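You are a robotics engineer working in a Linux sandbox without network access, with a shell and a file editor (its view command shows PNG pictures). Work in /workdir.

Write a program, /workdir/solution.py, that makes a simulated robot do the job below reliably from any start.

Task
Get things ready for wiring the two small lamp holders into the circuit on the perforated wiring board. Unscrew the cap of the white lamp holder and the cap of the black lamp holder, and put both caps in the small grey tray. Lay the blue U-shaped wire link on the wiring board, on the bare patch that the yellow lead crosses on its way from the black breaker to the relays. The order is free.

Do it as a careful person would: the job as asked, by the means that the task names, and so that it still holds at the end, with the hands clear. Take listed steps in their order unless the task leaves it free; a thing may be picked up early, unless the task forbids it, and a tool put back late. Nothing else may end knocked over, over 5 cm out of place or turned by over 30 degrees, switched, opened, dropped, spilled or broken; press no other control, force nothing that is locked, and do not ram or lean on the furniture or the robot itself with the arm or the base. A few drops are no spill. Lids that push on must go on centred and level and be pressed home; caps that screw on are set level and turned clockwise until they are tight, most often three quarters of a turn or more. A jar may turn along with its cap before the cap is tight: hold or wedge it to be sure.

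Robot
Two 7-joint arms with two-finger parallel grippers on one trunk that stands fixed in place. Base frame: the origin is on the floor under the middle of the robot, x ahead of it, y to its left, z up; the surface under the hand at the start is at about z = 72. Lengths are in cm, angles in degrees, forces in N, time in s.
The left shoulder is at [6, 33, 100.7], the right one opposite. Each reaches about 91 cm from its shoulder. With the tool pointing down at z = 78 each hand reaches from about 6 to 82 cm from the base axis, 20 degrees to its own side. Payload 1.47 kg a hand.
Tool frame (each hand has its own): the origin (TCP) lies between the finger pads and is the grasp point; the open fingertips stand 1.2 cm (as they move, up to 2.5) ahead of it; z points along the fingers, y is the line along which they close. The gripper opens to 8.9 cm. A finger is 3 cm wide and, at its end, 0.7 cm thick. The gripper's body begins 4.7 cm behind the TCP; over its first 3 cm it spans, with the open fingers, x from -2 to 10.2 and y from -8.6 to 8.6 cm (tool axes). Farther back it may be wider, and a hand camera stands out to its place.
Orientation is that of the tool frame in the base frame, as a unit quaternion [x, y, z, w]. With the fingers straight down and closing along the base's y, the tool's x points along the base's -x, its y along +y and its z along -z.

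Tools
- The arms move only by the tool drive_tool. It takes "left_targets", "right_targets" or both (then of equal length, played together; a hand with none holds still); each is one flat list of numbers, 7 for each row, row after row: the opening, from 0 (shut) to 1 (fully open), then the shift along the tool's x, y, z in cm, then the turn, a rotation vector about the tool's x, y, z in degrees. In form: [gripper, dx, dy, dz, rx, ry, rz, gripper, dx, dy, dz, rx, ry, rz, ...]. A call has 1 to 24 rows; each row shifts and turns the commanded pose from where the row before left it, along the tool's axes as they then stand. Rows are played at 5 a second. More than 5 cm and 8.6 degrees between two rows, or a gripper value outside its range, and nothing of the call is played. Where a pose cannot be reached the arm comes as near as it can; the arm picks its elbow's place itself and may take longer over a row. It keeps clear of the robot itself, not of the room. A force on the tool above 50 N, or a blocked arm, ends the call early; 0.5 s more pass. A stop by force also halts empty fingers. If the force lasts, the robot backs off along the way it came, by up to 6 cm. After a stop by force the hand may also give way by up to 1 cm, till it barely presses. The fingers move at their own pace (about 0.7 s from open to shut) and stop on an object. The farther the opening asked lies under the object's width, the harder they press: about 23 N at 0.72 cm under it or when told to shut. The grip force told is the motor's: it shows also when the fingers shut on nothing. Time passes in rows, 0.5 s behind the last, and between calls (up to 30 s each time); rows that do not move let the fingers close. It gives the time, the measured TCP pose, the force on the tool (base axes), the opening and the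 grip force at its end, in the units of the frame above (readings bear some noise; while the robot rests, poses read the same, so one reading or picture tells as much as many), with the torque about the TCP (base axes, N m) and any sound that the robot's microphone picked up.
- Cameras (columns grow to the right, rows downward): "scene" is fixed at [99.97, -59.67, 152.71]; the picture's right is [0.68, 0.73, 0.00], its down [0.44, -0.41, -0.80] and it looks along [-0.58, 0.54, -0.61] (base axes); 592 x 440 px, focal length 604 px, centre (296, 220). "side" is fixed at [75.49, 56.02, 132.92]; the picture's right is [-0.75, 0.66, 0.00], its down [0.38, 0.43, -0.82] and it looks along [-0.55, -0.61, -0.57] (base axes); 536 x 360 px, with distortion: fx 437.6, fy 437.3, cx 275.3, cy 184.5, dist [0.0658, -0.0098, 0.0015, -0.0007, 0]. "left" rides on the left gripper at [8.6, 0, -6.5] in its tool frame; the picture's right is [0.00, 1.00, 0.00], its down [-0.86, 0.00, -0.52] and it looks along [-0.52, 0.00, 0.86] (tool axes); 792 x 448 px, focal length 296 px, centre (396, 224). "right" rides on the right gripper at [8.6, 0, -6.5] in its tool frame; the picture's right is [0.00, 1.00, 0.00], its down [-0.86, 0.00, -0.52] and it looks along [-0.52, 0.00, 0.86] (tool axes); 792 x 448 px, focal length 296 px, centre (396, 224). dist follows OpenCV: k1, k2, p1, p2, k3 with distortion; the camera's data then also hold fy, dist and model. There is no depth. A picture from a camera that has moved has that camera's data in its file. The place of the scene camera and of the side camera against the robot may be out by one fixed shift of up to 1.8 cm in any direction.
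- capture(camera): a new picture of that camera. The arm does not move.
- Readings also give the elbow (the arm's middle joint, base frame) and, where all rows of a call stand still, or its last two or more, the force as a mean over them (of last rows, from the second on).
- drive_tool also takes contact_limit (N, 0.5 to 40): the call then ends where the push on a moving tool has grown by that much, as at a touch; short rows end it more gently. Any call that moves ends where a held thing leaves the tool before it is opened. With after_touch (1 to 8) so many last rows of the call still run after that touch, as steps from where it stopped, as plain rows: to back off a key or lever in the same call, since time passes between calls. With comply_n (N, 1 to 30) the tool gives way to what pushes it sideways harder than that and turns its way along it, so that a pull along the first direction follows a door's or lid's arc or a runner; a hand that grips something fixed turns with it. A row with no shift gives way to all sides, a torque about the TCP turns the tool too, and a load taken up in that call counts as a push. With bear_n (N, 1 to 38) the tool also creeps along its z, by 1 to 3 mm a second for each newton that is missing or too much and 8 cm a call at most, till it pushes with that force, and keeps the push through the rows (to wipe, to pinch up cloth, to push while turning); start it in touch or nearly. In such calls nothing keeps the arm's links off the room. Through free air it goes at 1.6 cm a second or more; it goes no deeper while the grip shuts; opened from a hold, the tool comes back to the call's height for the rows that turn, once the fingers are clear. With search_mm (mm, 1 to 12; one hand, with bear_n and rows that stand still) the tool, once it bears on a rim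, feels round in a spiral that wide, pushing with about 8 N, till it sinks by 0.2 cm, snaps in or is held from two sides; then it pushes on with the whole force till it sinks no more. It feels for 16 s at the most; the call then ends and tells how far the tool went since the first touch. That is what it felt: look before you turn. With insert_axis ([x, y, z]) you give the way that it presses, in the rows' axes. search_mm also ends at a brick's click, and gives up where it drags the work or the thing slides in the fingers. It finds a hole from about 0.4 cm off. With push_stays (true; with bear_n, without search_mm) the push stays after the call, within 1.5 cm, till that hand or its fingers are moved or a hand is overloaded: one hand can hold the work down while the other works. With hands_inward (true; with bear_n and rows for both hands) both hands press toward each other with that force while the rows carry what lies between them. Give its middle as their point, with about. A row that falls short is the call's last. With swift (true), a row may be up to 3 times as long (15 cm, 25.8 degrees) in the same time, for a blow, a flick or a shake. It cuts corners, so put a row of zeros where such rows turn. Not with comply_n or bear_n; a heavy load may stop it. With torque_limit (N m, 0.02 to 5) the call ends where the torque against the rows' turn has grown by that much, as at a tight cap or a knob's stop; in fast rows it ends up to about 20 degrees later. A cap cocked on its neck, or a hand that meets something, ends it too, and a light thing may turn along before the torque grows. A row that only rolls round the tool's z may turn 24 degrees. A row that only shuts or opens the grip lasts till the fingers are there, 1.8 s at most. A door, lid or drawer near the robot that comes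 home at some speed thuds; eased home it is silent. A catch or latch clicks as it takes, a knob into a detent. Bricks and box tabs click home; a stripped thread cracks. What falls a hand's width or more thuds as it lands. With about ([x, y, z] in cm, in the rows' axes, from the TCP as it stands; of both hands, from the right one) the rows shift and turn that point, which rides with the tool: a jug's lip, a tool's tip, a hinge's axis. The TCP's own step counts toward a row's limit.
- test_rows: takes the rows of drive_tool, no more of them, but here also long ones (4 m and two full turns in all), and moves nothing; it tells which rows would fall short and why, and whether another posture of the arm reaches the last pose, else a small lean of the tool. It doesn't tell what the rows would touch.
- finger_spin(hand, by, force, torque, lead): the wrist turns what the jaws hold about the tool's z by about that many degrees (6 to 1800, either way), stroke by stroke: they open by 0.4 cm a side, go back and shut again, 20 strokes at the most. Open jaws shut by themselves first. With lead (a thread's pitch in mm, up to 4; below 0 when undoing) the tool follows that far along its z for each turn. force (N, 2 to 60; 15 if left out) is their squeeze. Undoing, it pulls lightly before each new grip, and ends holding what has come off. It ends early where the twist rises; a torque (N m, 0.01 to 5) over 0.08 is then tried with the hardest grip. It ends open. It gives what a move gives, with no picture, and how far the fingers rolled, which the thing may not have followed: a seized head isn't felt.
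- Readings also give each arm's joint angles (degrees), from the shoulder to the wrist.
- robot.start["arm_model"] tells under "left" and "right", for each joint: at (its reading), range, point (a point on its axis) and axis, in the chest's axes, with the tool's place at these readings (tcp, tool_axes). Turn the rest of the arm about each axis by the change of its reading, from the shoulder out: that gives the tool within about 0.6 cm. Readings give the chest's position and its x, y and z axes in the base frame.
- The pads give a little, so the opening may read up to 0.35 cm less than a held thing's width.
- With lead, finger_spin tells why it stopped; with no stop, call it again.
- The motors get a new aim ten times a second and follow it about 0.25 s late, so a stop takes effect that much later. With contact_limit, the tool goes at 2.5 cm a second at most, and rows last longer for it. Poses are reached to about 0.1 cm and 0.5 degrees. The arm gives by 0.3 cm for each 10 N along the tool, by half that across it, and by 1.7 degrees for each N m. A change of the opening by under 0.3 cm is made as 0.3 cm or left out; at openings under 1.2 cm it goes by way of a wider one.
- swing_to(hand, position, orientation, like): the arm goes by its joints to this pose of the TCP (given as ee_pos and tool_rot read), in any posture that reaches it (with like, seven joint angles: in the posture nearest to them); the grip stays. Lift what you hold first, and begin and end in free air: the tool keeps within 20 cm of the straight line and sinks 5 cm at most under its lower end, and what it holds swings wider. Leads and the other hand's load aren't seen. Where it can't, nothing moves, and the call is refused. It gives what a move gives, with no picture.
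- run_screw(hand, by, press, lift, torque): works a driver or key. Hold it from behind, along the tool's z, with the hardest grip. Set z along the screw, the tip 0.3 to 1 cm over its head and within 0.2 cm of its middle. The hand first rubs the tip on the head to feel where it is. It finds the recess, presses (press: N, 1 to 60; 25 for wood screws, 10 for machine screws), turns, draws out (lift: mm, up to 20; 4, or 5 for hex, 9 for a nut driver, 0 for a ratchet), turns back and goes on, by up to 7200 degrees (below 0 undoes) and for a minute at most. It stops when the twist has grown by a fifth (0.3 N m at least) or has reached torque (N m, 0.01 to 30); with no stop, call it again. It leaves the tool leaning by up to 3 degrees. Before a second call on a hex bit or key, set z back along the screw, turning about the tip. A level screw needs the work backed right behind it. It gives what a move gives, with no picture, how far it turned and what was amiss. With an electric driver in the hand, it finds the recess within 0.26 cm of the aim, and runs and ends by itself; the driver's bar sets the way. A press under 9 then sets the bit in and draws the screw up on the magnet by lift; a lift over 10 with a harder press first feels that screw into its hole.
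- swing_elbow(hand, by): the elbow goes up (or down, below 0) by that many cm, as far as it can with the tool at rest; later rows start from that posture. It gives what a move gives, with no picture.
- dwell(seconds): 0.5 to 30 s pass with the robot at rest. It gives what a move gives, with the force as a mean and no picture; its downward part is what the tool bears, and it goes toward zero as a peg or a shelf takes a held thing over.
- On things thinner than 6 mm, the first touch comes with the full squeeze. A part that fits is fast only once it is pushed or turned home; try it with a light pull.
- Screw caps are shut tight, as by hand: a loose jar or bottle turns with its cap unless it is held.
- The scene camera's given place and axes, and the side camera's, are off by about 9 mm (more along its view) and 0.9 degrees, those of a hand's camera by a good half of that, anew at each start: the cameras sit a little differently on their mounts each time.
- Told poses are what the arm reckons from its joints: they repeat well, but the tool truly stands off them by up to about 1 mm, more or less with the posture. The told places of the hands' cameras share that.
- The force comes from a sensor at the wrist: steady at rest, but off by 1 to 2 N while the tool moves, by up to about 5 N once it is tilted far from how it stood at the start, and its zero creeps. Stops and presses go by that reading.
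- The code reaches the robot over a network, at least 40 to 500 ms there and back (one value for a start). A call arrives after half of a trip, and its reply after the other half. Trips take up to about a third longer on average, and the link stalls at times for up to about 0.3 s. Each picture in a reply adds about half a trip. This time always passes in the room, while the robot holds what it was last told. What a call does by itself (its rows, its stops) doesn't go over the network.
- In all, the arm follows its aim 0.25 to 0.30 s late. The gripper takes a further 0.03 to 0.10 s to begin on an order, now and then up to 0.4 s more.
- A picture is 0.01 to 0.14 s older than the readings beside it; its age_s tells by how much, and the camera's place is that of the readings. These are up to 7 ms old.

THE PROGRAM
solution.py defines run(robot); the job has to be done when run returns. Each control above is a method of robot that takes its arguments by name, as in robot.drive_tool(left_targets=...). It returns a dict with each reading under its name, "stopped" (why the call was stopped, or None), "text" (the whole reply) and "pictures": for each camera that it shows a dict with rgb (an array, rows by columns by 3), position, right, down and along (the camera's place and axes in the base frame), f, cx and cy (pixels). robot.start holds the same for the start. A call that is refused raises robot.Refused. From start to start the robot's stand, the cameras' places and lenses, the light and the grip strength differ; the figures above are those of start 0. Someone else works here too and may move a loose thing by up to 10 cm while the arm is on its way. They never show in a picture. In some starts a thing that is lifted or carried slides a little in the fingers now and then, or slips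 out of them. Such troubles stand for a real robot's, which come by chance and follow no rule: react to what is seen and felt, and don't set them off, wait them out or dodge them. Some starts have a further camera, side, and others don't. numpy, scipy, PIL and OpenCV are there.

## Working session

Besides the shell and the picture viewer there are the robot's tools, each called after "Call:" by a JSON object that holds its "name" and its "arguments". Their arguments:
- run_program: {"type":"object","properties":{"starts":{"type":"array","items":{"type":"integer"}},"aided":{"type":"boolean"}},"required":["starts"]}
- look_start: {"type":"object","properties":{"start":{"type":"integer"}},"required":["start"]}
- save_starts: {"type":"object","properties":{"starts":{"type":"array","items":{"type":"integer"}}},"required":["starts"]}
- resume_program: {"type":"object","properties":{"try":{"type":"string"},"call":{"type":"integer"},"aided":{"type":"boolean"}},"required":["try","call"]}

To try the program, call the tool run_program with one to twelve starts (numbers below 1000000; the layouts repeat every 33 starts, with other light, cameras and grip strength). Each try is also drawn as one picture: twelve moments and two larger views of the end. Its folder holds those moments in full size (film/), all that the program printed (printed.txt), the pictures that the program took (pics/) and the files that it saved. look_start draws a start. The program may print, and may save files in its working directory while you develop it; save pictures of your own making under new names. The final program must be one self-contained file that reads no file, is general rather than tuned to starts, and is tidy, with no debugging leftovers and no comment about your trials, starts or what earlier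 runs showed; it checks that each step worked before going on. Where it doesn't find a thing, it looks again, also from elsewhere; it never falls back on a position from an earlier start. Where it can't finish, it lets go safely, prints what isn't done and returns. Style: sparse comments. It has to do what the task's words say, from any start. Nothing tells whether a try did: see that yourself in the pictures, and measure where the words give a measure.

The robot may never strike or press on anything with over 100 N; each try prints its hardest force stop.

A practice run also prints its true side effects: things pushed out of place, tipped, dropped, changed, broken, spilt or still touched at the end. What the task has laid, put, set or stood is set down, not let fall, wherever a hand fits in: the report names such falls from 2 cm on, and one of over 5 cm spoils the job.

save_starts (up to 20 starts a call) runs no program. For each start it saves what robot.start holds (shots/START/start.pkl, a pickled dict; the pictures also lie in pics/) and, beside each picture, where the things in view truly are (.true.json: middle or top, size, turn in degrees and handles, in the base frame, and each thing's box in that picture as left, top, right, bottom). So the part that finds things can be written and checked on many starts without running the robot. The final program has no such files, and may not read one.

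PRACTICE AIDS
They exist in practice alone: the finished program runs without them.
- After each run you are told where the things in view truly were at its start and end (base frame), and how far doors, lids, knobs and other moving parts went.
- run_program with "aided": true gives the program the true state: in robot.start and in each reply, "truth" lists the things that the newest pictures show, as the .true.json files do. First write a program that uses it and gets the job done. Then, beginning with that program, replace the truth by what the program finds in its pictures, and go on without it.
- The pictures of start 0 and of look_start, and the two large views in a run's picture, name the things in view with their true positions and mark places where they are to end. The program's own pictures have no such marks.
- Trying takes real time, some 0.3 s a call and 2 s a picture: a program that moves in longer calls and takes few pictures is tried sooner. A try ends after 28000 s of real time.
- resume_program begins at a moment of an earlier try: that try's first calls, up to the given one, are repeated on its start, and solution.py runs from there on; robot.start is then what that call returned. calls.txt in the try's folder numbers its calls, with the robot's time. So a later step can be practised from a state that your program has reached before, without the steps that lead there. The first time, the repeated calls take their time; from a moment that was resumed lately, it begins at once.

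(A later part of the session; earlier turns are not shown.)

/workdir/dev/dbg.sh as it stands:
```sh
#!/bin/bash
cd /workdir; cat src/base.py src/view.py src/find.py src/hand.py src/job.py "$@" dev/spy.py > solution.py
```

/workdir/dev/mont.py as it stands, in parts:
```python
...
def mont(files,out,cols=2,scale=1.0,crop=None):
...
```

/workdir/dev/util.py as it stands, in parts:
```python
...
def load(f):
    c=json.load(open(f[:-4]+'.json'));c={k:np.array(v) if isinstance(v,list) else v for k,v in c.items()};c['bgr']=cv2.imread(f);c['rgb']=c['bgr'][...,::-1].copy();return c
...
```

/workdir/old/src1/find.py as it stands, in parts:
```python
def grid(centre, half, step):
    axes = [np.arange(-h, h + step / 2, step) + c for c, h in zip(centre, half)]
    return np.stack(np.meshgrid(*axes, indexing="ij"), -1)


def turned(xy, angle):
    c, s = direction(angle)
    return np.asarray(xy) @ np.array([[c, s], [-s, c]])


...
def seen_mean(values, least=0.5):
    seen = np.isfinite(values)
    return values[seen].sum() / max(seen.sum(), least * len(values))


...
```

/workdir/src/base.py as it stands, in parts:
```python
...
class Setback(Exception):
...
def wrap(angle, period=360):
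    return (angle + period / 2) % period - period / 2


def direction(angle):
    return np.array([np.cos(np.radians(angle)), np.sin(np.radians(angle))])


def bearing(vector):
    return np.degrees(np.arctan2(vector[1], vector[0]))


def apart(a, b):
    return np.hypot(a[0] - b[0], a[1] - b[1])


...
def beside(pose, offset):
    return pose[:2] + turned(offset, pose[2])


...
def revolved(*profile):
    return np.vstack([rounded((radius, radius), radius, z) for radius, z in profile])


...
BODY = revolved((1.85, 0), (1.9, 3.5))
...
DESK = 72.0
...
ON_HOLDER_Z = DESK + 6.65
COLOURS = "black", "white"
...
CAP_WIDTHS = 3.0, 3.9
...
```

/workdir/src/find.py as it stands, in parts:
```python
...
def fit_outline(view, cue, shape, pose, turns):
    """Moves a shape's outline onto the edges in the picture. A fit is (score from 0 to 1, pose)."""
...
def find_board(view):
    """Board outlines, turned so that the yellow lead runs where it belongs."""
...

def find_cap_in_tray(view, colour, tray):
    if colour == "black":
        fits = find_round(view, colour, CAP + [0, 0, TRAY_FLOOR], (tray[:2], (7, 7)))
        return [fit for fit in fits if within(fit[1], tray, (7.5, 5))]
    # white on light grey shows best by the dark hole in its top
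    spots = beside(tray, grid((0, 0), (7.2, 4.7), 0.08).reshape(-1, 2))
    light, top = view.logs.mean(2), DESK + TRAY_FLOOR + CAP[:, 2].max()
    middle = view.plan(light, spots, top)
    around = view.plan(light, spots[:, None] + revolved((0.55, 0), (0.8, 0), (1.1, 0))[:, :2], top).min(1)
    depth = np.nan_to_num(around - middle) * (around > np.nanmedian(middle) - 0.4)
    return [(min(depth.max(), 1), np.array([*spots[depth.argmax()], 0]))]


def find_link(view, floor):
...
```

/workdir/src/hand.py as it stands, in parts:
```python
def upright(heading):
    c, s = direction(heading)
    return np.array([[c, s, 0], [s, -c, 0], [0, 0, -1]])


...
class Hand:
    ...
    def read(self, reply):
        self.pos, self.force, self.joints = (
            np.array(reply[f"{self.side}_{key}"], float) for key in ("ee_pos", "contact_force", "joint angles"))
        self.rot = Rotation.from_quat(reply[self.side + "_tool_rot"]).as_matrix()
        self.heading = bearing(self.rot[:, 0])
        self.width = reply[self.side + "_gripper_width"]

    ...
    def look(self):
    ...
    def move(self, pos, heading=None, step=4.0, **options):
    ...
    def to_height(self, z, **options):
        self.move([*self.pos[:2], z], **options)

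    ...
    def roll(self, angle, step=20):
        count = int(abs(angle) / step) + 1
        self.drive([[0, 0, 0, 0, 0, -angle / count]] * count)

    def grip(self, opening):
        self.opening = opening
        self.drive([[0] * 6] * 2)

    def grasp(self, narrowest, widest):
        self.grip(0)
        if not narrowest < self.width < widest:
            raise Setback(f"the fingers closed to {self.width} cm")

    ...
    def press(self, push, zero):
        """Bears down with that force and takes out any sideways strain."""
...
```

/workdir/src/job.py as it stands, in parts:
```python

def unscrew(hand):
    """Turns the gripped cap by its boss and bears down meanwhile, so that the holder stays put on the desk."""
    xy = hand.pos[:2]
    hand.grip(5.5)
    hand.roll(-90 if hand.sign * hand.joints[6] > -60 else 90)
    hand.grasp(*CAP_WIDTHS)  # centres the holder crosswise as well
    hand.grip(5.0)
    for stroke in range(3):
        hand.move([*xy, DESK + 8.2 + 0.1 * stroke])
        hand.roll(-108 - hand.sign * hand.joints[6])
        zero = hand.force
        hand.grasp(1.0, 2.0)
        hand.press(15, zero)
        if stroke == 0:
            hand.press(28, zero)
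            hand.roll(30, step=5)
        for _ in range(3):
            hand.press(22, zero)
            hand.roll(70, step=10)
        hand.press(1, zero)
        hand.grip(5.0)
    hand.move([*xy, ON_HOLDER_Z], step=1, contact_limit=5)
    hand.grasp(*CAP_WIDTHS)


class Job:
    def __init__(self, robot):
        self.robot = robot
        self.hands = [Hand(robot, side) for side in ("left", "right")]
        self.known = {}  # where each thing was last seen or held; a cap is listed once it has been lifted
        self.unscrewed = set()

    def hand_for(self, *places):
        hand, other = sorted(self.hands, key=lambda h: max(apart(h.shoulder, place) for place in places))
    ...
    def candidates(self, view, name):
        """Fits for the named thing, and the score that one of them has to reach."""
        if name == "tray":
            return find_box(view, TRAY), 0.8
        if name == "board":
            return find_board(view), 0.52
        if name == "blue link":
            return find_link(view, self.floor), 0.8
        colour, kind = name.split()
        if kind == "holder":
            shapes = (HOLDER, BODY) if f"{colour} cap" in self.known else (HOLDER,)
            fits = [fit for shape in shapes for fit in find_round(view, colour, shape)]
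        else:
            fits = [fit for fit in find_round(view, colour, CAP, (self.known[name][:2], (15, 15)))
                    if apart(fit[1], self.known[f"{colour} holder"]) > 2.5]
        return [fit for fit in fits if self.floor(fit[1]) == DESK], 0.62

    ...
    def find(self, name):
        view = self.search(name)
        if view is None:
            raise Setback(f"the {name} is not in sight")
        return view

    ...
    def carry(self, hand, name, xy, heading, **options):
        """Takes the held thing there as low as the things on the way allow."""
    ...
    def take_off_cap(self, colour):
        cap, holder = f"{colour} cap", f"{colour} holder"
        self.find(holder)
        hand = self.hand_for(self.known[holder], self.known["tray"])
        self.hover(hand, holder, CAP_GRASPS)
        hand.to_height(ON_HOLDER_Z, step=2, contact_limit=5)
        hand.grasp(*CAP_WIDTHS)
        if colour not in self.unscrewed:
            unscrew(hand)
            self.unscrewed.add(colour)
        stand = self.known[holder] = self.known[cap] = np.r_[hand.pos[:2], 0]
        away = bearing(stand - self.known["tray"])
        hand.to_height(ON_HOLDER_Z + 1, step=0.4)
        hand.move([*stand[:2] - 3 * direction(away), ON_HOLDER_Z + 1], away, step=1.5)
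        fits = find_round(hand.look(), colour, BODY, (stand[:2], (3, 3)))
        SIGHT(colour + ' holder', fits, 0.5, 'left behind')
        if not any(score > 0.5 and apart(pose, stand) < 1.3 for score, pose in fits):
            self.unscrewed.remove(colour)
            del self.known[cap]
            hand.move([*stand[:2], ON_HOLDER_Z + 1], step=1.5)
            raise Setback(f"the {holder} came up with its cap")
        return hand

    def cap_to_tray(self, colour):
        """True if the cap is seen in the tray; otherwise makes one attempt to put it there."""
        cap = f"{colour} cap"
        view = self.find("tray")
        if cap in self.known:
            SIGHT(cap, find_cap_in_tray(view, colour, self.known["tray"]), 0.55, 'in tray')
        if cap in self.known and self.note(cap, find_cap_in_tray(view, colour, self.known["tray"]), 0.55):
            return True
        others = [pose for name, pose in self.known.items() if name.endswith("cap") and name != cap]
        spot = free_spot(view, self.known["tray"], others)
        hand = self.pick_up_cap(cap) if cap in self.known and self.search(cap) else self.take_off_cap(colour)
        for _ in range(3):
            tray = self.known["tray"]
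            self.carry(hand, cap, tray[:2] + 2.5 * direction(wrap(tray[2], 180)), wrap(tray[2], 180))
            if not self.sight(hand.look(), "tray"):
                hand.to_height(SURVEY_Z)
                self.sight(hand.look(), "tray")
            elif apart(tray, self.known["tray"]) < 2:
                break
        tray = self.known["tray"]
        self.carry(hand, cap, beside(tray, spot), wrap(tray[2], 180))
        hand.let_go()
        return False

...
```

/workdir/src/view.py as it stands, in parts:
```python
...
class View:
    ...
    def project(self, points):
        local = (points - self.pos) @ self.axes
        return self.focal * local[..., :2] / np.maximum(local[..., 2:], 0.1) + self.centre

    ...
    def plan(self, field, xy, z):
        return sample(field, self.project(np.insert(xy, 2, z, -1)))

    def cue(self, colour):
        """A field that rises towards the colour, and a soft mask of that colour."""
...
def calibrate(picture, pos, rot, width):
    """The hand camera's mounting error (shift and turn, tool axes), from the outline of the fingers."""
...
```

```bash
cd /workdir && grep -E 'calib|SIGHT|END' runs/013_start0/log.txt | grep -E 'calib|behind|END' ; grep -E 'calib|SIGHT|END' runs/013_start10/log.txt; n=$(grep behind runs/013_start0/log.txt | head -1 | cut -d' ' -f2); m=$(grep behind runs/013_start10/log.txt | head -1 | cut -d' ' -f2); python - <<E
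import sys,pickle;sys.path.insert(0,'dev');from mont import mont
ims=[list(pickle.load(open(f,'rb'))['pictures'].values())[0]['rgb'][...,::-1].copy() for f in ('runs/013_start0/cap%03d.pkl'%$n,'runs/013_start10/cap%03d.pkl'%$m)]
mont(ims,'viz/a.png',2,1)
E
```

```text
calibration 0.8444823429508378 [ 0.26 -0.29 -0.56  0.38  0.12 -0.28]
calibration 0.8319701862419547 [ 0.33 -0.1  -0.59  0.27  0.07 -0.22]
SIGHT 75 | black holder left behind | 0.49 0.13 0.5 | [-0.56  1.12] [44.6  7.4  0. ]
SIGHT 152 | black holder left behind | 0.75 0 0.5 | [-0.19  0.43] 
SIGHT 255 | black holder left behind | 0.73 0 0.5 | [-0.08  0.43] 
SIGHT 332 | black holder left behind | 0.83 0 0.5 | [-0.09  0.39] 
SIGHT 431 | white holder left behind | 0.97 0 0.5 | [-0.06  0.25] 
SIGHT 562 | black holder left behind | 0.69 0 0.5 | [-0.1   0.34] 
SIGHT 639 | black holder left behind | 0.77 0 0.5 | [-0.19  0.42] 
SIGHT 713 | black holder left behind | 0.83 0 0.5 | [-0.17  0.37] 
SIGHT 825 | black holder left behind | 0.78 0 0.5 | [-0.09  0.36] 
END black lamp holder [46.2, 3.1, 73.7] -2.0 0
END white lamp holder [40.2, 30.2, 73.7] -83.0 0
END black holder cap [46.2, 3.1, 77.1] 142.0 0
END white holder cap [39.7, 18.4, 73.7] 107.0 0
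END blue wire link [48.4, -14.1, 73.7] 89.0 0
END grey link tray [38.0, 18.0, 73.1] 0.0 0
END free corner of the practice board [46.5, -15.0, 73.6] -90.0 None
calibration 0.7504847134748511 [-0.15  0.04 -0.14  0.11  0.14 -0.15]
calibration 0.7777333124260211 [ 0.59 -0.33 -0.59  0.37 -0.09 -0.37]
SIGHT 6 | tray  | 0.99 0.38 0.8 | [-0.09 -0.07] [40.1  7.9 -0. ]
SIGHT 6 | board  | 0.45 0 0.52 | [-0.68  0.19] 
SIGHT 6 | black holder  | 0.86 0.25 0.62 | [-0.33 -0.12] [ 37.4 -24.4   0. ]
SIGHT 6 | white holder  | 1.0 0.29 0.62 | [ 0.11 -0.2 ] [54.5 32.1  0. ]
SIGHT 10 | tray  | 0.99 0.41 0.8 | [-0.1  -0.12] [39.7  7.9  0.3]
SIGHT 10 | board  | 0.45 0 0.52 | [-0.65  0.15] 
SIGHT 10 | black holder  | 0.79 0.24 0.62 | [-0.3  -0.11] [44.8 -3.5  0. ]
SIGHT 10 | white holder  | 1.0 0.09 0.62 | [ 0.04 -0.28] [ 42.8 -18.5   0. ]
SIGHT 15 | tray  | 1.0 0.27 0.8 | [-0.3   0.05] [ 48.5 -28.  -93.1]
SIGHT 15 | board  | 0.59 0.28 0.52 | [-0.33  0.15] [ 41.3 -29.1 -89.9]
SIGHT 15 | black holder  | 0.84 0 0.62 | [-0.34  0.12] 
SIGHT 15 | white holder  | 1.0 0 0.62 | [-0.29 -0.03] 
SIGHT 19 | black holder  | 0.89 0.02 0.62 | [-0.23  0.09] [27.3 23.2  0. ]
SIGHT 80 | black holder left behind | 0.5 0 0.5 | [-0.48  1.23] 
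SIGHT 83 | tray  | 1.0 0.13 0.8 | [-0.04  0.09] [ 40.5   7.6 -90.2]
SIGHT 93 | tray  | 0.99 0.35 0.8 | [-0.11 -0.08] [39.9  7.9  0.2]
SIGHT 93 | board  | 0.44 0 0.52 | [-0.66  0.17] 
SIGHT 93 | black holder  | 0.75 0 0.62 | [-0.22  0.01] 
SIGHT 93 | white holder  | 1.0 0.07 0.62 | [ 0.05 -0.28] [ 42.5 -17.9   0. ]
SIGHT 93 | black cap in tray | 0.88 0 0.55 | [-0.28 -0.15] 
SIGHT 96 | tray  | 0.99 0.44 0.8 | [-0.08 -0.09] [36.4  7.9 -0.8]
SIGHT 96 | board  | 0.46 0 0.52 | [-0.63  0.13] 
SIGHT 96 | black holder  | 0.75 0 0.62 | [-0.21 -0.01] 
SIGHT 96 | white holder  | 1.0 0.08 0.62 | [ 0.07 -0.29] [ 42.8 -18.5   0. ]
SIGHT 100 | tray  | 0.99 0.42 0.8 | [-0.2  -0.01] [39.9  8.  -0.7]
SIGHT 100 | board  | 0 0 0.52 |  
SIGHT 100 | black holder  | 0.74 0.32 0.62 | [-0.29  0.08] [44.7 -2.8  0. ]
SIGHT 100 | white holder  | 0.99 0.08 0.62 | [ 0.03 -0.09] [ 42.6 -17.2   0. ]
SIGHT 104 | white holder  | 0.98 0.04 0.62 | [ 0.04 -0.18] [21.8 49.5  0. ]
SIGHT 179 | white holder left behind | 0.98 0.08 0.5 | [ 0.03 -0.12] [37.7 17.7  0. ]
SIGHT 182 | tray  | 1.0 0.12 0.8 | [-0.03 -0.14] [ 40.5   6.6 -89.5]
SIGHT 191 | tray  | 0.99 0.42 0.8 | [-0.09 -0.1 ] [36.2  7.9 -1.1]
SIGHT 191 | board  | 0.48 0 0.52 | [-0.71  0.19] 
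SIGHT 191 | black holder  | 0.74 0 0.62 | [-0.33  0.16] 
SIGHT 191 | white holder  | 1.0 0.07 0.62 | [-0.01 -0.26] [ 42.5 -17.9   0. ]
SIGHT 191 | white cap in tray | 1.0 0 0.55 | [-0.3   0.03] 
SIGHT 196 | tray  | 0.99 0.34 0.8 | [-0.3   0.06] [ 40.7 -35.3 -91. ]
SIGHT 196 | board  | 0.95 0.46 0.52 | [-0.34  0.09] [ 43.7 -34.5   0.1]
SIGHT 196 | black holder  | 0.87 0 0.62 | [-0.31 -0.12] 
SIGHT 196 | white holder  | 0 0.18 0.62 |  [32.6  1.3  0. ]
SIGHT 201 | tray  | 0.99 0.22 0.8 | [-0.09 -0.05] [ 45.6 -28.2  80. ]
SIGHT 201 | board  | 0.46 0 0.52 | [-0.69  0.2 ] 
SIGHT 201 | black holder  | 0.8 0.15 0.62 | [-0.21  0.05] [ 38.5 -19.9   0. ]
SIGHT 201 | white holder  | 1.0 0.52 0.62 | [ 0.04 -0.16] [53.8 45.1  0. ]
SIGHT 201 | blue link  | 0.83 0 0.8 | [-0.16  0.06] 
SIGHT 206 | tray  | 1.0 0.51 0.8 | [-0.38  0.02] [ 40.2 -27.6 -89.3]
SIGHT 206 | board  | 0.53 0 0.52 | [-0.5   0.28] 
SIGHT 206 | black holder  | 0.58 0.0 0.62 | [-0.01  0.01] [47.3 24.4  0. ]
SIGHT 206 | white holder  | 1.0 0 0.62 | [-0.36 -0.13] 
SIGHT 206 | blue link  | 0.96 0 0.8 | [-0.35  0.1 ] 
SIGHT 210 | blue link  | 1.0 0 0.8 | [-0.15  0.12] 
SIGHT 225 | tray  | 0.99 0.33 0.8 | [-0.31  0.08] [ 40.7 -35.2 -90.9]
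SIGHT 225 | board  | 0.95 0.46 0.52 | [-0.34  0.12] [ 43.7 -34.4   0. ]
SIGHT 225 | black holder  | 0.87 0 0.62 | [-0.32 -0.08] 
SIGHT 225 | white holder  | 0 0 0.62 |  
SIGHT 229 | tray  | 1.0 0.36 0.8 | [-0.28  0.04] [ 47.6 -28.2 -89.7]
SIGHT 229 | board  | 0.87 0.38 0.52 | [-0.33  0.1 ] [ 41.3 -29.2 -91.1]
SIGHT 229 | black holder  | 0.88 0.0 0.62 | [-0.25 -0.06] [29.2 -3.8  0. ]
SIGHT 229 | white holder  | 1.0 0.55 0.62 | [-0.31 -0.08] [ 57.7 -33.7   0. ]
SIGHT 229 | blue link  | 0.84 0.46 0.8 | [-0.32  0.08] [ 57.9 -26.  136.3]
SIGHT 236 | tray  | 0.99 0.42 0.8 | [-0.08 -0.11] [36.3  7.9 -0.8]
SIGHT 236 | board  | 0.46 0 0.52 | [-0.62  0.13] 
SIGHT 236 | black holder  | 0.74 0 0.62 | [-0.21 -0.02] 
SIGHT 236 | white holder  | 1.0 0.08 0.62 | [ 0.02 -0.26] [ 42.5 -17.9   0. ]
SIGHT 236 | black cap in tray | 0.89 0 0.55 | [-0.24 -0.09] 
SIGHT 239 | tray  | 0.99 0.36 0.8 | [-0.07 -0.11] [39.8  7.9  0.2]
SIGHT 239 | board  | 0.47 0 0.52 | [-0.66  0.17] 
SIGHT 239 | black holder  | 0.74 0 0.62 | [-0.21 -0.02] 
SIGHT 239 | white holder  | 1.0 0.07 0.62 | [ 0.02 -0.27] [ 42.5 -17.9   0. ]
SIGHT 239 | white cap in tray | 1.0 0 0.55 | [-0.28  0.03] 
SIGHT 244 | tray  | 0.99 0.34 0.8 | [-0.33  0.11] [ 40.6 -35.3 -91.1]
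SIGHT 244 | board  | 0.94 0.45 0.52 | [-0.35  0.12] [ 43.6 -33.8   0. ]
SIGHT 244 | black holder  | 0.88 0.2 0.62 | [-0.32 -0.08] [44.  -3.5  0. ]
SIGHT 244 | white holder  | 0 0.18 0.62 |  [32.6  1.2  0. ]
SIGHT 248 | tray  | 0.99 0.4 0.8 | [-0.38  0.13] [ 47.6 -28.1 -90.2]
SIGHT 248 | board  | 0.87 0.4 0.52 | [-0.38  0.11] [ 41.2 -29.4 -89.6]
SIGHT 248 | black holder  | 0.88 0.0 0.62 | [-0.3  -0.01] [ 29.6 -44.4   0. ]
SIGHT 248 | white holder  | 1.0 0.46 0.62 | [-0.38  0.01] [40.8 17.3  0. ]
SIGHT 248 | blue link  | 0.94 0.43 0.8 | [-0.36  0.07] [ 58.1 -26.  123.8]
END black lamp holder [44.8, -5.0, 73.7] -88.0 0
END white lamp holder [40.1, 19.8, 73.7] -89.0 0
END black holder cap [38.5, 7.7, 74.0] 71.0 1
END white holder cap [43.0, 6.8, 73.9] 120.0 6
END blue wire link [48.1, -23.9, 73.7] 87.0 0
END grey link tray [38.0, 8.0, 73.1] 0.0 0
END free corner of the practice board [46.5, -25.0, 73.6] -90.0 None
```

View /workdir/viz/a.png

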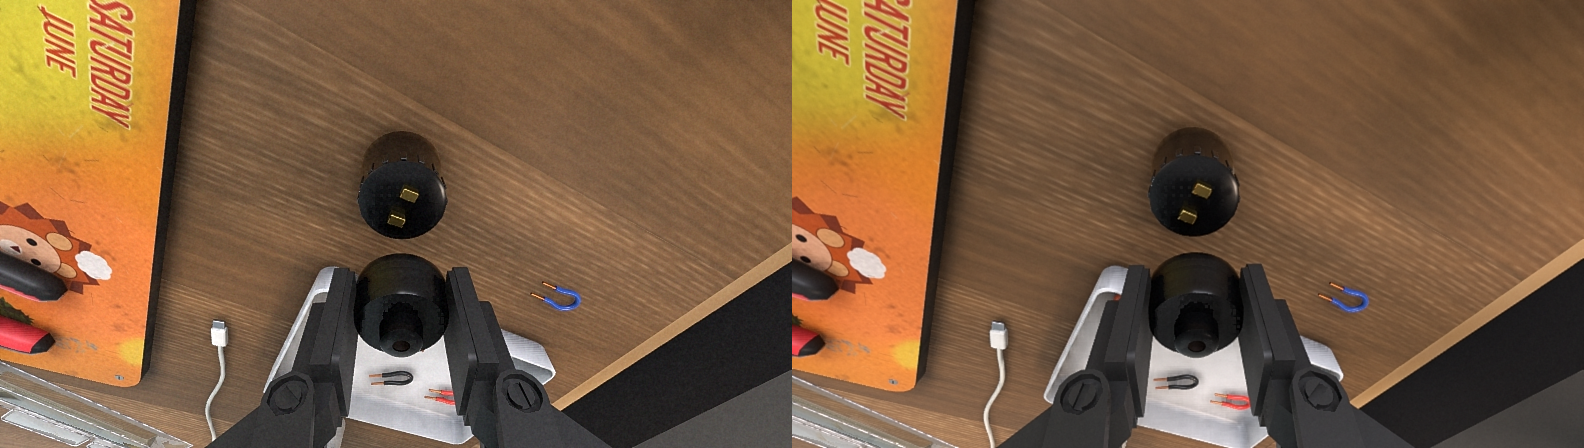

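```bash
cd /workdir && awk '($1=="SIGHT"&&$2>=66&&$2<=156)||($1!="SIGHT"&&$1>=66&&$1<=156)||$1=="STOP"' runs/013_start0/log.txt | cut -c1-130 | grep -v -E 'tray|board|white' | awk 'NR<34 || NR>72' | head -60; python - <<'E'
import pickle,glob
for f in sorted(glob.glob('/workdir/runs/013_start0/cap*.pkl'))[:16]:
    T=pickle.load(open(f,'rb'))['T'];print(f[-7:-4],[(T[k]['centre'],T[k]['yaw'],T[k]['tilt']) for k in('black lamp holder','black holder cap') if k in T])
E
```

```text
   66 left [44.91, 5.04, 80.18] hd 17 w 1.45 F [1.1, -2.0, 21.0] Tz -0.02 j7 37.8
   67 left [44.94, 5.01, 80.18] hd 17 w 1.45 F [-0.8, -0.4, 23.9] Tz -0.01 j7 37.9
   68 left [45.03, 4.96, 80.2] hd 86 w 1.45 F [0.4, -2.7, 24.0] Tz -0.06 j7 100.0
   69 left [45.01, 4.96, 80.2] hd 87 w 1.45 F [0.1, -0.9, 2.3] Tz 0.01 j7 100.6
   70 left [44.95, 5.04, 80.08] hd 87 w 4.99 F [0.0, 0.0, -0.1] Tz 0.0 j7 100.6
   71 left [44.98, 5.05, 78.62] hd 87 w 4.99 F [0.1, 0.0, -0.1] Tz 0.01 j7 99.1
   72 left [44.99, 5.06, 78.64] hd 87 w 3.48 F [0.2, 0.0, -0.3] Tz 0.0 j7 99.1
   73 left [44.92, 5.04, 79.63] hd 87 w 3.48 F [0.1, 0.1, -0.5] Tz 0.0 j7 100.0
   74 left [43.67, 7.82, 79.67] hd -63 w 3.48 F [0.0, 0.1, -0.5] Tz 0.0 j7 -36.7
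SIGHT 75 | black holder left behind | 0.49 0.13 0.5 | [-0.56  1.12] [44.6  7.4  0. ]
   76 left [44.94, 4.96, 79.59] hd -63 w 3.48 F [-0.1, 0.2, -0.5] Tz -0.01 j7 -36.4
STOP 77 stopped in row 7 (left hand): the force on the tool changed by as much as was asked; the c
   77 left [44.97, 4.96, 78.61] hd -63 w 3.48 F [0.2, -0.3, -0.3] Tz 0.0 j7 -37.1
   78 left [44.97, 4.96, 78.61] hd -63 w 4.47 F [0.1, -0.3, -0.4] Tz 0.0 j7 -37.1
   79 left [44.95, 5.01, 88.03] hd -63 w 4.47 F [0.5, 0.0, -0.2] Tz -0.01 j7 -30.8
   80 right [30.02, -37.94, 103.0] hd 0 w 8.87 F [0.6, -0.2, -0.3] Tz 0.01 j7 0.5
   81 left [40.32, 18.04, 99.97] hd 0 w 8.87 F [0.0, -0.1, -0.4] Tz 0.0 j7 32.7
   82 left [40.34, 18.03, 100.07] hd 0 w 8.87 F [0.2, 0.0, -0.2] Tz -0.01 j7 32.6
SIGHT 83 | black holder  | 0.8 0.1 0.62 | [0.06 0.13] [25.4 47.7  0. ]
   84 right [29.95, -38.02, 103.01] hd 0 w 8.87 F [0.5, -0.1, -0.3] Tz 0.01 j7 0.4
   85 left [47.08, 5.28, 100.02] hd 0 w 8.87 F [0.1, -0.1, -0.2] Tz 0.0 j7 32.6
   86 left [47.08, 5.0, 99.91] hd 0 w 8.87 F [0.1, -0.1, -0.1] Tz 0.0 j7 32.9
SIGHT 87 | black holder  | 0.82 0 0.62 | [0.01 0.14] 
   88 right [29.97, -38.02, 103.01] hd 0 w 8.87 F [0.5, -0.2, -0.3] Tz 0.01 j7 0.4
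   89 left [45.04, 5.23, 88.05] hd 0 w 6.47 F [0.0, -0.1, -0.3] Tz 0.0 j7 32.8
   90 left [44.98, 5.07, 81.99] hd 0 w 6.47 F [0.5, -0.2, -0.3] Tz 0.01 j7 28.5
SIGHT 91 | black holder  | 0.82 0.1 0.62 | [-0.29  0.15] [47.7  5.8  0. ]
   92 left [44.73, 5.14, 81.97] hd 0 w 6.47 F [0.2, -0.2, -0.2] Tz -0.01 j7 28.7
   93 left [44.66, 5.21, 78.65] hd 0 w 6.47 F [0.2, 0.1, -0.1] Tz 0.01 j7 27.3
   94 left [44.73, 5.12, 78.67] hd 0 w 3.51 F [-0.3, 0.2, -0.1] Tz 0.01 j7 27.3
   95 left [44.72, 5.12, 78.67] hd 0 w 5.48 F [-0.1, 0.1, -0.3] Tz 0.01 j7 27.3
   96 left [44.72, 5.11, 78.68] hd -90 w 5.48 F [0.0, -0.2, -0.4] Tz 0.0 j7 -56.0
   97 left [44.75, 5.16, 78.66] hd -90 w 3.36 F [0.1, -0.2, -0.1] Tz 0.0 j7 -56.1
   137 left [44.58, 5.25, 80.29] hd -130 w 1.45 F [-0.9, 0.4, 12.4] Tz 0.01 j7 -96.0
   138 left [44.57, 5.25, 80.29] hd -130 w 1.45 F [0.0, 1.0, 14.2] Tz -0.01 j7 -95.9
   139 left [44.55, 5.22, 80.2] hd -130 w 1.45 F [-0.6, 1.4, 20.5] Tz -0.02 j7 -96.0
   140 left [44.72, 5.35, 80.18] hd -60 w 1.45 F [2.0, 1.1, 20.3] Tz -0.07 j7 -29.3
   141 left [44.71, 5.36, 80.18] hd -59 w 1.45 F [1.8, 0.5, 19.9] Tz -0.02 j7 -29.3
   142 left [44.73, 5.33, 80.18] hd -59 w 1.45 F [0.6, -0.3, 21.6] Tz 0.0 j7 -29.2
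   143 left [44.82, 5.52, 80.18] hd 10 w 1.45 F [0.8, 2.7, 24.1] Tz -0.11 j7 35.4
   144 left [44.83, 5.53, 80.18] hd 10 w 1.45 F [-0.3, 0.3, 21.8] Tz -0.01 j7 35.3
   145 left [44.92, 5.64, 80.19] hd 81 w 1.45 F [0.5, 3.0, 23.6] Tz -0.12 j7 99.8
   146 left [44.85, 5.62, 80.17] hd 81 w 1.45 F [0.9, 0.0, 2.1] Tz 0.01 j7 100.1
   147 left [44.81, 5.64, 80.09] hd 81 w 4.99 F [0.0, 0.4, -0.1] Tz 0.01 j7 100.2
   148 left [44.72, 5.14, 78.59] hd 81 w 4.99 F [0.1, 0.1, -0.3] Tz 0.02 j7 99.1
   149 left [44.71, 5.14, 78.61] hd 81 w 3.48 F [-0.1, 0.0, 0.0] Tz 0.02 j7 99.1
   150 left [44.71, 5.11, 79.71] hd 81 w 3.48 F [0.0, 0.2, -0.6] Tz 0.0 j7 100.5
   151 left [43.35, 7.88, 79.67] hd -64 w 3.48 F [0.0, -0.1, -0.5] Tz 0.01 j7 -36.3
SIGHT 152 | black holder left behind | 0.75 0 0.5 | [-0.19  0.43] 
   153 left [44.77, 5.13, 79.6] hd -64 w 3.48 F [0.1, 0.1, -0.6] Tz 0.02 j7 -35.2
STOP 154 stopped in row 8 (left hand): the force on the tool changed by as much as was asked; the c
   154 left [44.82, 5.12, 78.61] hd -64 w 3.48 F [0.2, 0.2, -0.2] Tz 0.01 j7 -35.7
   155 left [44.82, 5.12, 78.61] hd -64 w 4.47 F [-0.1, 0.1, -0.1] Tz 0.01 j7 -35.7
   156 left [44.69, 5.18, 87.99] hd -64 w 4.47 F [-0.1, 0.2, -0.3] Tz 0.0 j7 -30.9
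STOP 179 stopped in row 3 (left hand): the force on the tool changed by as much as was asked; the c
STOP 257 stopped in row 8 (left hand): the force on the tool changed by as much as was asked; the c
STOP 334 stopped in row 7 (left hand): the force on the tool changed by as much as was asked; the c
STOP 437 stopped in row 14 (left hand): the force on the tool changed by as much as was asked; the 
STOP 470 stopped in row 8 (right hand): the force on the tool changed by as much as was asked; the 
STOP 476 stopped in row 9 (right hand): the force on the tool changed by as much as was asked; the 
006 [([45.0, 5.0, 73.7], -90.0, 0), ([45.0, 5.0, 76.8], -90.0, 0)]
010 [([45.0, 5.0, 73.7], -90.0, 0), ([45.0, 5.0, 76.8], -90.0, 0)]
014 [([45.0, 5.0, 73.7], -90.0, 0), ([45.0, 5.0, 76.8], -90.0, 0)]
018 [([45.0, 5.0, 73.7], -90.0, 0), ([45.0, 5.0, 76.8], -90.0, 0)]
075 [([45.1, 5.1, 73.7], -86.0, 0), ([43.7, 7.9, 78.2], 57.0, 0)]
083 [([45.0, 5.0, 73.7], -85.0, 0), ([45.0, 5.0, 77.1], 57.0, 0)]
087 [([45.0, 5.0, 73.7], -85.0, 0), ([45.0, 5.0, 77.1], 57.0, 0)]
091 [([45.0, 5.0, 73.7], -85.0, 0), ([45.0, 5.0, 77.1], 57.0, 0)]
152 [([43.7, 7.4, 74.8], 67.0, 0), ([43.6, 7.4, 78.2], -149.0, 0)]
160 [([45.1, 4.6, 73.7], 67.0, 0), ([45.1, 4.6, 77.1], -149.0, 0)]
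164 [([45.1, 4.6, 73.7], 67.0, 0), ([45.1, 4.6, 77.1], -149.0, 0)]
168 [([45.1, 4.6, 73.7], 67.0, 0), ([45.1, 4.6, 77.1], -149.0, 0)]
185 [([45.1, 4.8, 73.7], 69.0, 0), ([45.1, 4.8, 77.1], -147.0, 0)]
189 [([45.1, 4.8, 73.7], 69.0, 0), ([45.1, 4.8, 77.1], -147.0, 0)]
193 [([45.1, 4.8, 73.7], 69.0, 0), ([45.1, 4.8, 77.1], -147.0, 0)]
255 [([44.1, 7.2, 74.7], -126.0, 1), ([44.1, 7.2, 78.1], 19.0, 1)]
```

```bash
cd /workdir && awk '($1!="SIGHT"&&$1>=170&&$1<=181)' runs/013_start0/log.txt | cut -c1-130; awk '($1!="SIGHT"&&$1>=98&&$1<=112)' runs/013_start0/log.txt | cut -c1-130; cat > dev/a4.py <<'E'

def run(robot):
    h=Hand.__new__(Hand);h.robot=robot;h.side='left';h.sign=1;h.shoulder=np.array([6,33.]);h.opening=6;h.read(robot.start)
    T=robot.T;name='black'
    def st(tag):
        robot.capture(camera='left')
        b,c=T[name+' lamp holder'],T[name+' holder cap']
        print(tag,'body',b['centre'],b['yaw'],b['tilt'],'cap',c['centre'][2],c['tilt'],'rel',wrap(c['yaw']-b['yaw']),'z',round(h.pos[2],2),'F',h.force,'T',robot.last['left_wrist_torque'][2],'w',h.width,'j7',h.joints[6])
    st('begin');p=np.array(T['black holder cap']['centre'][:2])
    h.move([*p,84],30);h.move([*p,78.65]);h.grip(0)
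    def test(tag):
        h.to_height(79.65,step=0.4);st(tag+' lift');h.to_height(78.65,step=0.4)
    test('plain')
    for cw in (30,60,120):
        z=h.force;h.press(14,z);h.roll(-cw,10);st('cw');h.press(14,z);h.roll(cw+20,10);st('ccw');h.press(1,z);test(str(cw))
    h.grip(5.5);h.to_height(88)
E
cat src/base.py src/view.py src/find.py src/hand.py dev/a4.py dev/spy.py > solution.py
```

```text
   170 left [45.06, 4.77, 78.66] hd 0 w 6.47 F [-0.2, 0.4, -0.2] Tz 0.01 j7 29.6
   171 left [45.08, 4.76, 78.7] hd 0 w 3.39 F [-0.2, 0.5, -0.1] Tz 0.01 j7 29.6
   172 left [45.07, 4.76, 78.7] hd 0 w 5.48 F [-0.2, 0.4, -0.2] Tz 0.01 j7 29.6
   173 left [45.05, 4.72, 78.7] hd -90 w 5.48 F [-0.2, 0.0, 0.0] Tz 0.01 j7 -53.9
   174 left [45.05, 4.75, 78.7] hd -90 w 3.51 F [-0.3, 0.1, -0.2] Tz 0.01 j7 -53.8
   175 left [45.06, 4.75, 78.7] hd -90 w 4.99 F [-0.2, 0.1, -0.2] Tz 0.02 j7 -53.8
   176 left [45.02, 4.77, 80.14] hd -90 w 4.99 F [0.0, -0.1, -0.2] Tz 0.01 j7 -54.5
   177 left [45.06, 4.78, 80.15] hd -144 w 4.99 F [-0.1, 0.0, -0.3] Tz 0.02 j7 -105.8
   178 left [45.06, 4.8, 80.21] hd -144 w 2.32 F [-0.3, 0.5, 1.4] Tz 0.01 j7 -105.6
   179 left [45.08, 4.78, 80.21] hd -144 w 2.32 F [0.0, 0.3, 0.4] Tz 0.02 j7 -105.6
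   180 left [45.08, 4.78, 80.2] hd -144 w 3.28 F [-0.1, 0.2, 0.0] Tz 0.02 j7 -105.6
   181 left [44.94, 4.79, 87.98] hd -144 w 3.28 F [0.0, 0.3, 0.0] Tz 0.02 j7 -106.1
   98 left [44.75, 5.16, 78.66] hd -90 w 4.96 F [0.2, -0.1, -0.2] Tz 0.0 j7 -56.1
   99 left [44.67, 5.12, 80.22] hd -90 w 4.96 F [0.6, -0.1, -0.3] Tz -0.01 j7 -56.2
   100 left [44.71, 5.14, 80.22] hd -142 w 4.96 F [-0.2, -0.2, -0.4] Tz 0.0 j7 -106.3
   101 left [44.71, 5.12, 80.24] hd -142 w 1.45 F [0.1, -0.2, 0.5] Tz 0.0 j7 -106.3
   102 left [44.72, 5.07, 80.21] hd -142 w 1.45 F [1.0, -1.6, 10.4] Tz 0.0 j7 -106.3
   103 left [44.73, 5.09, 80.2] hd -142 w 1.45 F [-1.4, 0.1, 16.1] Tz 0.0 j7 -106.3
   104 left [44.71, 5.1, 80.18] hd -142 w 1.45 F [0.5, -0.5, 24.2] Tz 0.0 j7 -106.2
   105 left [44.71, 5.1, 80.18] hd -142 w 1.45 F [-1.2, 0.7, 28.5] Tz 0.0 j7 -106.2
   106 left [44.79, 5.28, 80.16] hd -112 w 1.45 F [-0.6, 4.3, 29.3] Tz -0.21 j7 -77.6
   107 left [44.78, 5.29, 80.16] hd -112 w 1.45 F [1.8, 0.8, 21.1] Tz -0.05 j7 -77.3
   108 left [44.79, 5.29, 80.16] hd -112 w 1.45 F [0.9, -0.3, 21.2] Tz 0.0 j7 -77.4
   109 left [44.89, 5.51, 80.18] hd -42 w 1.45 F [0.5, 3.0, 23.9] Tz -0.13 j7 -11.8
   110 left [44.89, 5.52, 80.18] hd -42 w 1.45 F [0.6, 0.0, 21.3] Tz -0.02 j7 -11.9
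   111 left [44.81, 5.68, 80.17] hd 28 w 1.45 F [-0.8, 3.4, 21.5] Tz -0.12 j7 54.3
   112 left [44.8, 5.69, 80.17] hd 28 w 1.45 F [1.2, -0.5, 19.4] Tz -0.02 j7 54.4
```

Call:
{"name": "resume_program", "arguments": {"try": "013_start0", "call": 79, "aided": true}}

```text
start 0: the program ran to its end; ended at 193 s after 41 calls; force stops 0; side effects: none; picture: runs/014_start0/film.png
truly, at the start (base frame, cm): blue wire link middle [32.3, 8.0, 72.1], turned 0.0 degrees; free corner of the practice board top [46.5, -15.0, 73.6], turned -90.0 degrees; white lamp holder middle [40.0, 30.0, 73.7], turned -90.0 degrees; black lamp holder middle [45.0, 5.0, 73.7], turned -90.0 degrees; first relay dial cover middle [49.3, -20.3, 81.4], turned to -0.0 degrees (shut 0.0, open 110.0); first relay current dial middle [49.5, -20.4, 81.1], turned to 0.0 degrees (shut 0.0, open 126.0); first relay test button middle [49.5, -21.7, 81.4], slid to -0.0 (shut 0.0, open 0.2); first relay reset button middle [48.9, -22.9, 81.2], slid to -0.0 (shut 0.0, open 0.2); feed lead relay end middle [47.0, -20.0, 79.6], turned -3.0 degrees; second relay dial cover middle [49.1, -25.0, 81.4], turned to -0.0 degrees (shut 0.0, open 110.0); second relay current dial middle [49.2, -25.1, 81.1], turned to 63.0 degrees (shut 0.0, open 126.0); second relay test button middle [49.3, -26.4, 81.4], slid to -0.0 (shut 0.0, open 0.2); second relay reset button middle [48.6, -27.6, 81.2], slid to -0.0 (shut 0.0, open 0.2); yellow feed lead middle [42.0, -13.7, 77.0]; breaker lever middle [38.1, -14.4, 76.9], turned to -22.0 degrees (shut -22.0, open 22.0); white holder cap middle [40.0, 30.0, 76.8], turned -90.0 degrees
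truly, at the end (base frame, cm): blue wire link middle [32.3, 8.0, 72.1], turned 0.0 degrees; free corner of the practice board top [46.5, -15.0, 73.6], turned -90.0 degrees; white lamp holder middle [40.0, 30.0, 73.7], turned -90.0 degrees; black lamp holder middle [44.8, 5.2, 73.7], turned -79.0 degrees; black holder cap middle [44.8, 5.2, 77.1], turned 119.0 degrees; wide orange wire link middle [43.9, 14.9, 72.5], turned 125.0 degrees; wide grey wire link middle [38.6, 14.8, 72.5], turned 102.0 degrees; grey link tray middle [38.0, 18.0, 73.1], turned 0.0 degrees; narrow yellow wire link middle [43.1, 20.0, 72.5], turned 56.0 degrees; wide white wire link middle [33.4, 14.8, 72.5], turned 79.0 degrees; yellow feed lead middle [42.0, -13.7, 77.0]; narrow black wire link middle [38.0, 20.2, 72.5], turned 33.0 degrees; charging cable plug middle [50.8, 21.1, 72.3], turned -78.0 degrees; breaker lever middle [38.1, -14.4, 76.9], turned to -22.0 degrees (shut -22.0, open 22.0); narrow red wire link middle [32.9, 20.5, 72.5], turned 10.0 degrees; first relay dial cover middle [49.3, -20.3, 81.4], turned to -0.0 degrees (shut 0.0, open 110.0)
truly, parts that move: first relay dial cover turns from 0 (shut) to 110 (open) degrees: -0 at the start, -0 to -0 on the way, -0 at the end; first relay current dial turns from 0 (shut) to 126 (open) degrees: 0 at the start, 0 to 0 on the way, 0 at the end; first relay test button slides from 0 (shut) to 2 (open) mm: -0 at the start, -0 to -0 on the way, -0 at the end; first relay reset button slides from 0 (shut) to 2 (open) mm: -0 at the start, -0 to -0 on the way, -0 at the end; second relay dial cover turns from 0 (shut) to 110 (open) degrees: -0 at the start, -0 to -0 on the way, -0 at the end; second relay current dial turns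 from 0 (shut) to 126 (open) degrees: 63 at the start, 63 to 63 on the way, 63 at the end; second relay test button slides from 0 (shut) to 2 (open) mm: -0 at the start, -0 to -0 on the way, -0 at the end; second relay reset button slides from 0 (shut) to 2 (open) mm: -0 at the start, -0 to -0 on the way, -0 at the end
begin body [45.0, 5.0, 73.7] -85.0 0 cap 77.1 0 rel 142.0 z 88.04 F [ 0.5  0.  -0.2] T -0.01 w 4.47 j7 -30.8
plain lift body [45.0, 5.0, 74.7] -85.0 0 cap 78.2 0 rel 142.0 z 79.64 F [ 0.1  0.1 -0.6] T 0.0 w 3.48 j7 52.9
cw body [45.0, 5.0, 73.7] -85.0 0 cap 77.1 0 rel 112.0 z 78.59 F [ 0.3 -0.7 10.7] T 0.0 w 3.48 j7 25.1
ccw body [45.0, 5.0, 73.7] -85.0 0 cap 77.1 0 rel 162.0 z 78.6 F [-0.4  0.9 15.7] T -0.03 w 3.48 j7 69.9
30 lift body [45.0, 5.0, 73.7] -85.0 0 cap 78.2 0 rel 162.0 z 79.63 F [ 0.1  0.  -0.4] T 0.0 w 3.48 j7 71.4
cw body [45.0, 5.0, 73.7] -85.0 0 cap 77.1 0 rel 102.0 z 78.55 F [ 1.3 -0.5 12.4] T -0.01 w 3.48 j7 14.7
ccw body [45.0, 5.0, 73.7] -85.0 0 cap 77.1 0 rel -178.0 z 78.56 F [-1.7  0.6 16.8] T -0.04 w 3.48 j7 87.0
60 lift body [45.0, 5.0, 73.7] -84.0 0 cap 78.1 1 rel -179.0 z 79.54 F [-0.2 -0.2 -0.4] T 0.0 w 3.48 j7 88.7
cw body [44.8, 5.1, 73.7] -83.0 1 cap 77.1 1 rel 61.0 z 78.52 F [ 1.6 -1.6  7. ] T 0.01 w 3.48 j7 -21.1
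ccw body [44.9, 5.1, 73.7] -82.0 0 cap 77.1 0 rel -160.0 z 78.5 F [-2.2  2.1 18.3] T -0.06 w 3.45 j7 105.3
120 lift body [44.8, 5.2, 73.7] -82.0 0 cap 78.2 1 rel -160.0 z 79.62 F [-0.2 -0.2 -0.3] T 0.0 w 3.45 j7 107.1
```

```bash
cd /workdir && cat > dev/data.py <<'E'
import sys,pickle,glob,os,time,json,warnings
warnings.simplefilter('ignore')
sys.path.insert(0,'/workdir/dev');from mont import mont
def LOG(*a): pass
def SIGHT(*a): pass
for f in ('base','view','find','hand','job'): exec(open(f'/workdir/src/{f}.py').read())
np.set_printoptions(precision=2,suppress=True,linewidth=200)
_cal={}
def cal(run,h):
    if (run,h) not in _cal:
        s=int(run.split('start')[1]);f=f'/workdir/shots/{s}/start.pkl'
        if os.path.exists(f):
            d=pickle.load(open(f,'rb'))
            _cal[run,h]=calibrate(d['pictures'][h],np.array(d[h+'_ee_pos']),Rotation.from_quat(d[h+'_tool_rot']).as_matrix(),d[h+'_gripper_width'])
        else:
            L=[l for l in open(f'/workdir/runs/{run}/log.txt') if l.startswith('calibration')][h=='right']
            _cal[run,h]=np.array(L.split('[')[1].strip(' ]\n').split(),float).reshape(2,3)@upright(180)
    return _cal[run,h]
def load(run,n):
    o=pickle.load(open(f'/workdir/runs/{run}/cap{n:03d}.pkl','rb'));h=list(o['pictures'])[0]
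    hand=Hand.__new__(Hand);hand.side=h;hand.read(o['last']);hand.opening=0 if o['last'][h+'_grip_force']>8 else 5
    hand.camera_error=cal(run,h);hand.robot=type('R',(),{'capture':lambda s,camera:o})()
    v=hand.look();v.bgr=o['pictures'][h]['rgb'][...,::-1].copy();v.T=o['T'];v.hand=hand;v.n=n;v.run=run
    return v
def sights(run,key):
    return [int(l.split()[1]) for l in open(f'/workdir/runs/{run}/log.txt') if l.startswith('SIGHT') and key in l]
def caps(run): return [int(f[-7:-4]) for f in sorted(glob.glob(f'/workdir/runs/{run}/cap*.pkl'))]
def rect(v,z,x0,x1,y0,y1,S):
    X,Y=np.meshgrid(np.arange(x0*S,x1*S)/S,np.arange(y0*S,y1*S)/S,indexing='ij')
    m=v.project(np.stack([X,Y,X*0+z],-1)).astype(np.float32)
    return cv2.remap(v.bgr,m[...,0],m[...,1],cv2.INTER_CUBIC)
E
cat > dev/v8.py <<'E'
exec(open('/workdir/dev/data.py').read())
for run in sys.argv[1:]:
  for colour in COLOURS:
    for n in sights(run,colour+' holder left'):
        v=load(run,n);b=v.T[colour+' lamp holder']['centre'];h=v.hand
        stand=np.r_[h.pos[:2]+3*direction(h.heading),0];cue=v.cue(colour)
        out=[]
        for shape in(BODY,revolved((1.85,3.5))):
            s,p=fit_outline(v,cue,shape,stand,False);out+=[round(s,2),round(apart(p,stand),2)]
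        disc=revolved((0.9,0),(1.4,0))[:,:2]+stand[:2]
        far=disc[(disc-stand[:2])@direction(h.heading)>0.3]
        print(run,colour,n,'HANG' if b[2]>74.2 else 'left',out,'disc',np.nanmean(v.plan(cue[1],disc,75.5)).round(2),'far',np.nanmean(v.plan(cue[1],far,75.5)).round(2))
E
python dev/v8.py 013_start0 013_start10 | sed 's/np.float..//g'
```

```text
013_start0 black 75 left [(0.49), (1.18), (0.54), (0.05)] disc 1.0 far 1.0
013_start0 black 152 HANG [(0.75), (2.89), (0.61), (1.36)] disc 0.61 far 0.24
013_start0 black 255 HANG [(0.73), (2.91), (0.56), (1.58)] disc 0.59 far 0.23
013_start0 black 332 HANG [(0.83), (2.31), (0.61), (1.11)] disc 0.78 far 0.65
013_start0 black 562 HANG [(0.7), (3.21), (0.6), (1.6)] disc 0.5 far 0.07
013_start0 black 639 HANG [(0.77), (3.05), (0.62), (1.66)] disc 0.53 far 0.12
013_start0 black 713 HANG [(0.83), (2.63), (0.63), (1.28)] disc 0.68 far 0.38
013_start0 black 825 HANG [(0.78), (2.95), (0.64), (1.38)] disc 0.56 far 0.13
013_start0 white 431 left [(0.96), (0.35), (0.65), (0.42)] disc 0.94 far 0.86
013_start10 black 80 left [(0.49), (1.11), (0.54), (0.12)] disc 0.97 far 0.99
013_start10 white 179 left [(0.98), (0.19), (0.68), (0.21)] disc 0.93 far 1.0
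```

```bash
cd /workdir && python - <<'E'
p='/workdir/src/job.py';s=open(p).read()
a=s.index('def unscrew');b=s.index('class Job')
s=s[:a]+'''def unscrew(hand, again):
    """Turns the gripped cap by its boss and bears down meanwhile, so that the holder stays put on the desk."""
    xy = hand.pos[:2]
    hand.grip(5.5)
    hand.roll(-90 if hand.sign * hand.joints[6] > -60 else 90)
    hand.grasp(*CAP_WIDTHS)  # centres the holder crosswise as well
    hand.grip(5.0)
    for stroke in range(3):
        first = stroke == 0
        hand.move([*xy, DESK + 8.2 + 0.1 * stroke])
        hand.roll((-75 if first and again else -108) - hand.sign * hand.joints[6])
        zero = hand.force
        hand.grasp(1.0, 2.8)
        hand.press(15, zero)
        if first and again:
            hand.roll(-35, step=10)  # a cap that has settled back has to enter its thread before it can leave it
        if first:
            hand.press(36 if again else 28, zero)
            hand.roll(30, step=5)
        for _ in range(3):
            hand.press(22, zero)
            hand.roll(70, step=10)
        hand.press(1, zero)
        hand.grip(5.0)
    hand.move([*xy, ON_HOLDER_Z], step=1, contact_limit=5)
    hand.grasp(*CAP_WIDTHS)


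'''+s[b:]
a=s.index('        if colour not in self.unscrewed:');b=s.index('    def cap_to_tray')
s=s[:a]+'''        again = colour in self.turned
        self.turned.add(colour)
        unscrew(hand, again)
        stand = self.known[holder] = self.known[cap] = np.r_[hand.pos[:2], 0]
        away = bearing(stand - self.known["tray"])
        hand.to_height(ON_HOLDER_Z + 1, step=0.4)
        hand.move([*stand[:2] - 4 * direction(away), ON_HOLDER_Z + 1], away, step=1.5)
        if not body_at(hand.look(), colour, np.r_[stand[:2], away]):
            del self.known[cap]
            hand.move([*stand[:2], ON_HOLDER_Z + 1], step=1.5)
            raise Setback(f"the {holder} came up with its cap")
        return hand

'''+s[b:]
s=s.replace('self.unscrewed = set()','self.turned = set()')
s=s.replace('find_board(view), 0.52','find_board(view), 0.7').replace('find_link(view, self.floor), 0.8','find_link(view, self.floor), 0.75')
s=s.replace('''                break
        tray = self.known["tray"]
        self.carry(hand, cap, beside''','''                break
        else:
            raise Setback("the tray is not under the hand")
        tray = self.known["tray"]
        self.carry(hand, cap, beside''')
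open(p,'w').write(s)
p='/workdir/src/find.py';s=open(p).read()
s=s.replace('''def find_cap_in_tray''','''def body_at(view, colour, pose):
    """Whether a bare holder's top shows at the pose, judged by the half that its yaw points to."""
    half = beside(pose, grid((0.8, 0), (0.5, 1.0), 0.1).reshape(-1, 2))
    LOG('BODY', colour, seen_mean(view.plan(view.cue(colour)[1], half, DESK + BODY[:, 2].max())))
    return seen_mean(view.plan(view.cue(colour)[1], half, DESK + BODY[:, 2].max())) > 0.45


def find_cap_in_tray''')
open(p,'w').write(s)
E
cat > dev/stat.py <<'E'
import sys,glob,numpy as np,re
from collections import defaultdict
S=defaultdict(list)
for pat in sys.argv[1:]:
  for d in sorted(glob.glob(f'/workdir/runs/{pat}_start*'),key=lambda d:int(d.split('start')[1])):
    L=open(d+'/log.txt').read().splitlines();E={}
    for l in L:
        if l.startswith('SIGHT'):
            _,name,sc,rest=l.split('|');S[name.strip()].append([float(x) for x in sc.split()])
        if l.startswith('END'):
            m=re.match(r'END (.*) \[(.*)\] (\S+) (\S+)',l);E[m[1]]=(np.array(eval(m[2])),m[3],m[4])
    t=E['grey link tray'][0];g=E['free corner of the practice board'][0];f=lambda k,o:f"{np.round(E[k][0]-o*[1,1,0],1)}t{E[k][2]}" if k in E else None
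    tz=[abs(float(l.split('Tz')[1].split()[0])) for l in L if 'Tz' in l]
    print(d.split('/')[-1],'B',f('black holder cap',t),'W',f('white holder cap',t),'link',f('blue wire link',g),'yaws',E['black lamp holder'][1],E['white lamp holder'][1],'body',[round(float(l.split()[2]),2) for l in L if l.startswith('BODY')],'Tz',max(tz),open(d+'/printed.txt').read().strip().splitlines()[-1][:40])
for k,a in S.items():
    a=np.array(a);g=a[a[:,0]>0,0];print(f'{k:22s} n{len(a)} thr {a[0,2]} true pct',np.percentile(g,[0,5,25,50]).round(2) if len(g) else None,'zero',(a[:,0]==0).sum(),'false top',np.sort(a[:,1])[-3:],'false wins',((a[:,1]>=a[:,2])&(a[:,1]>a[:,0])).sum())
E
dev/dbg.sh
```

```text
(no output)
```

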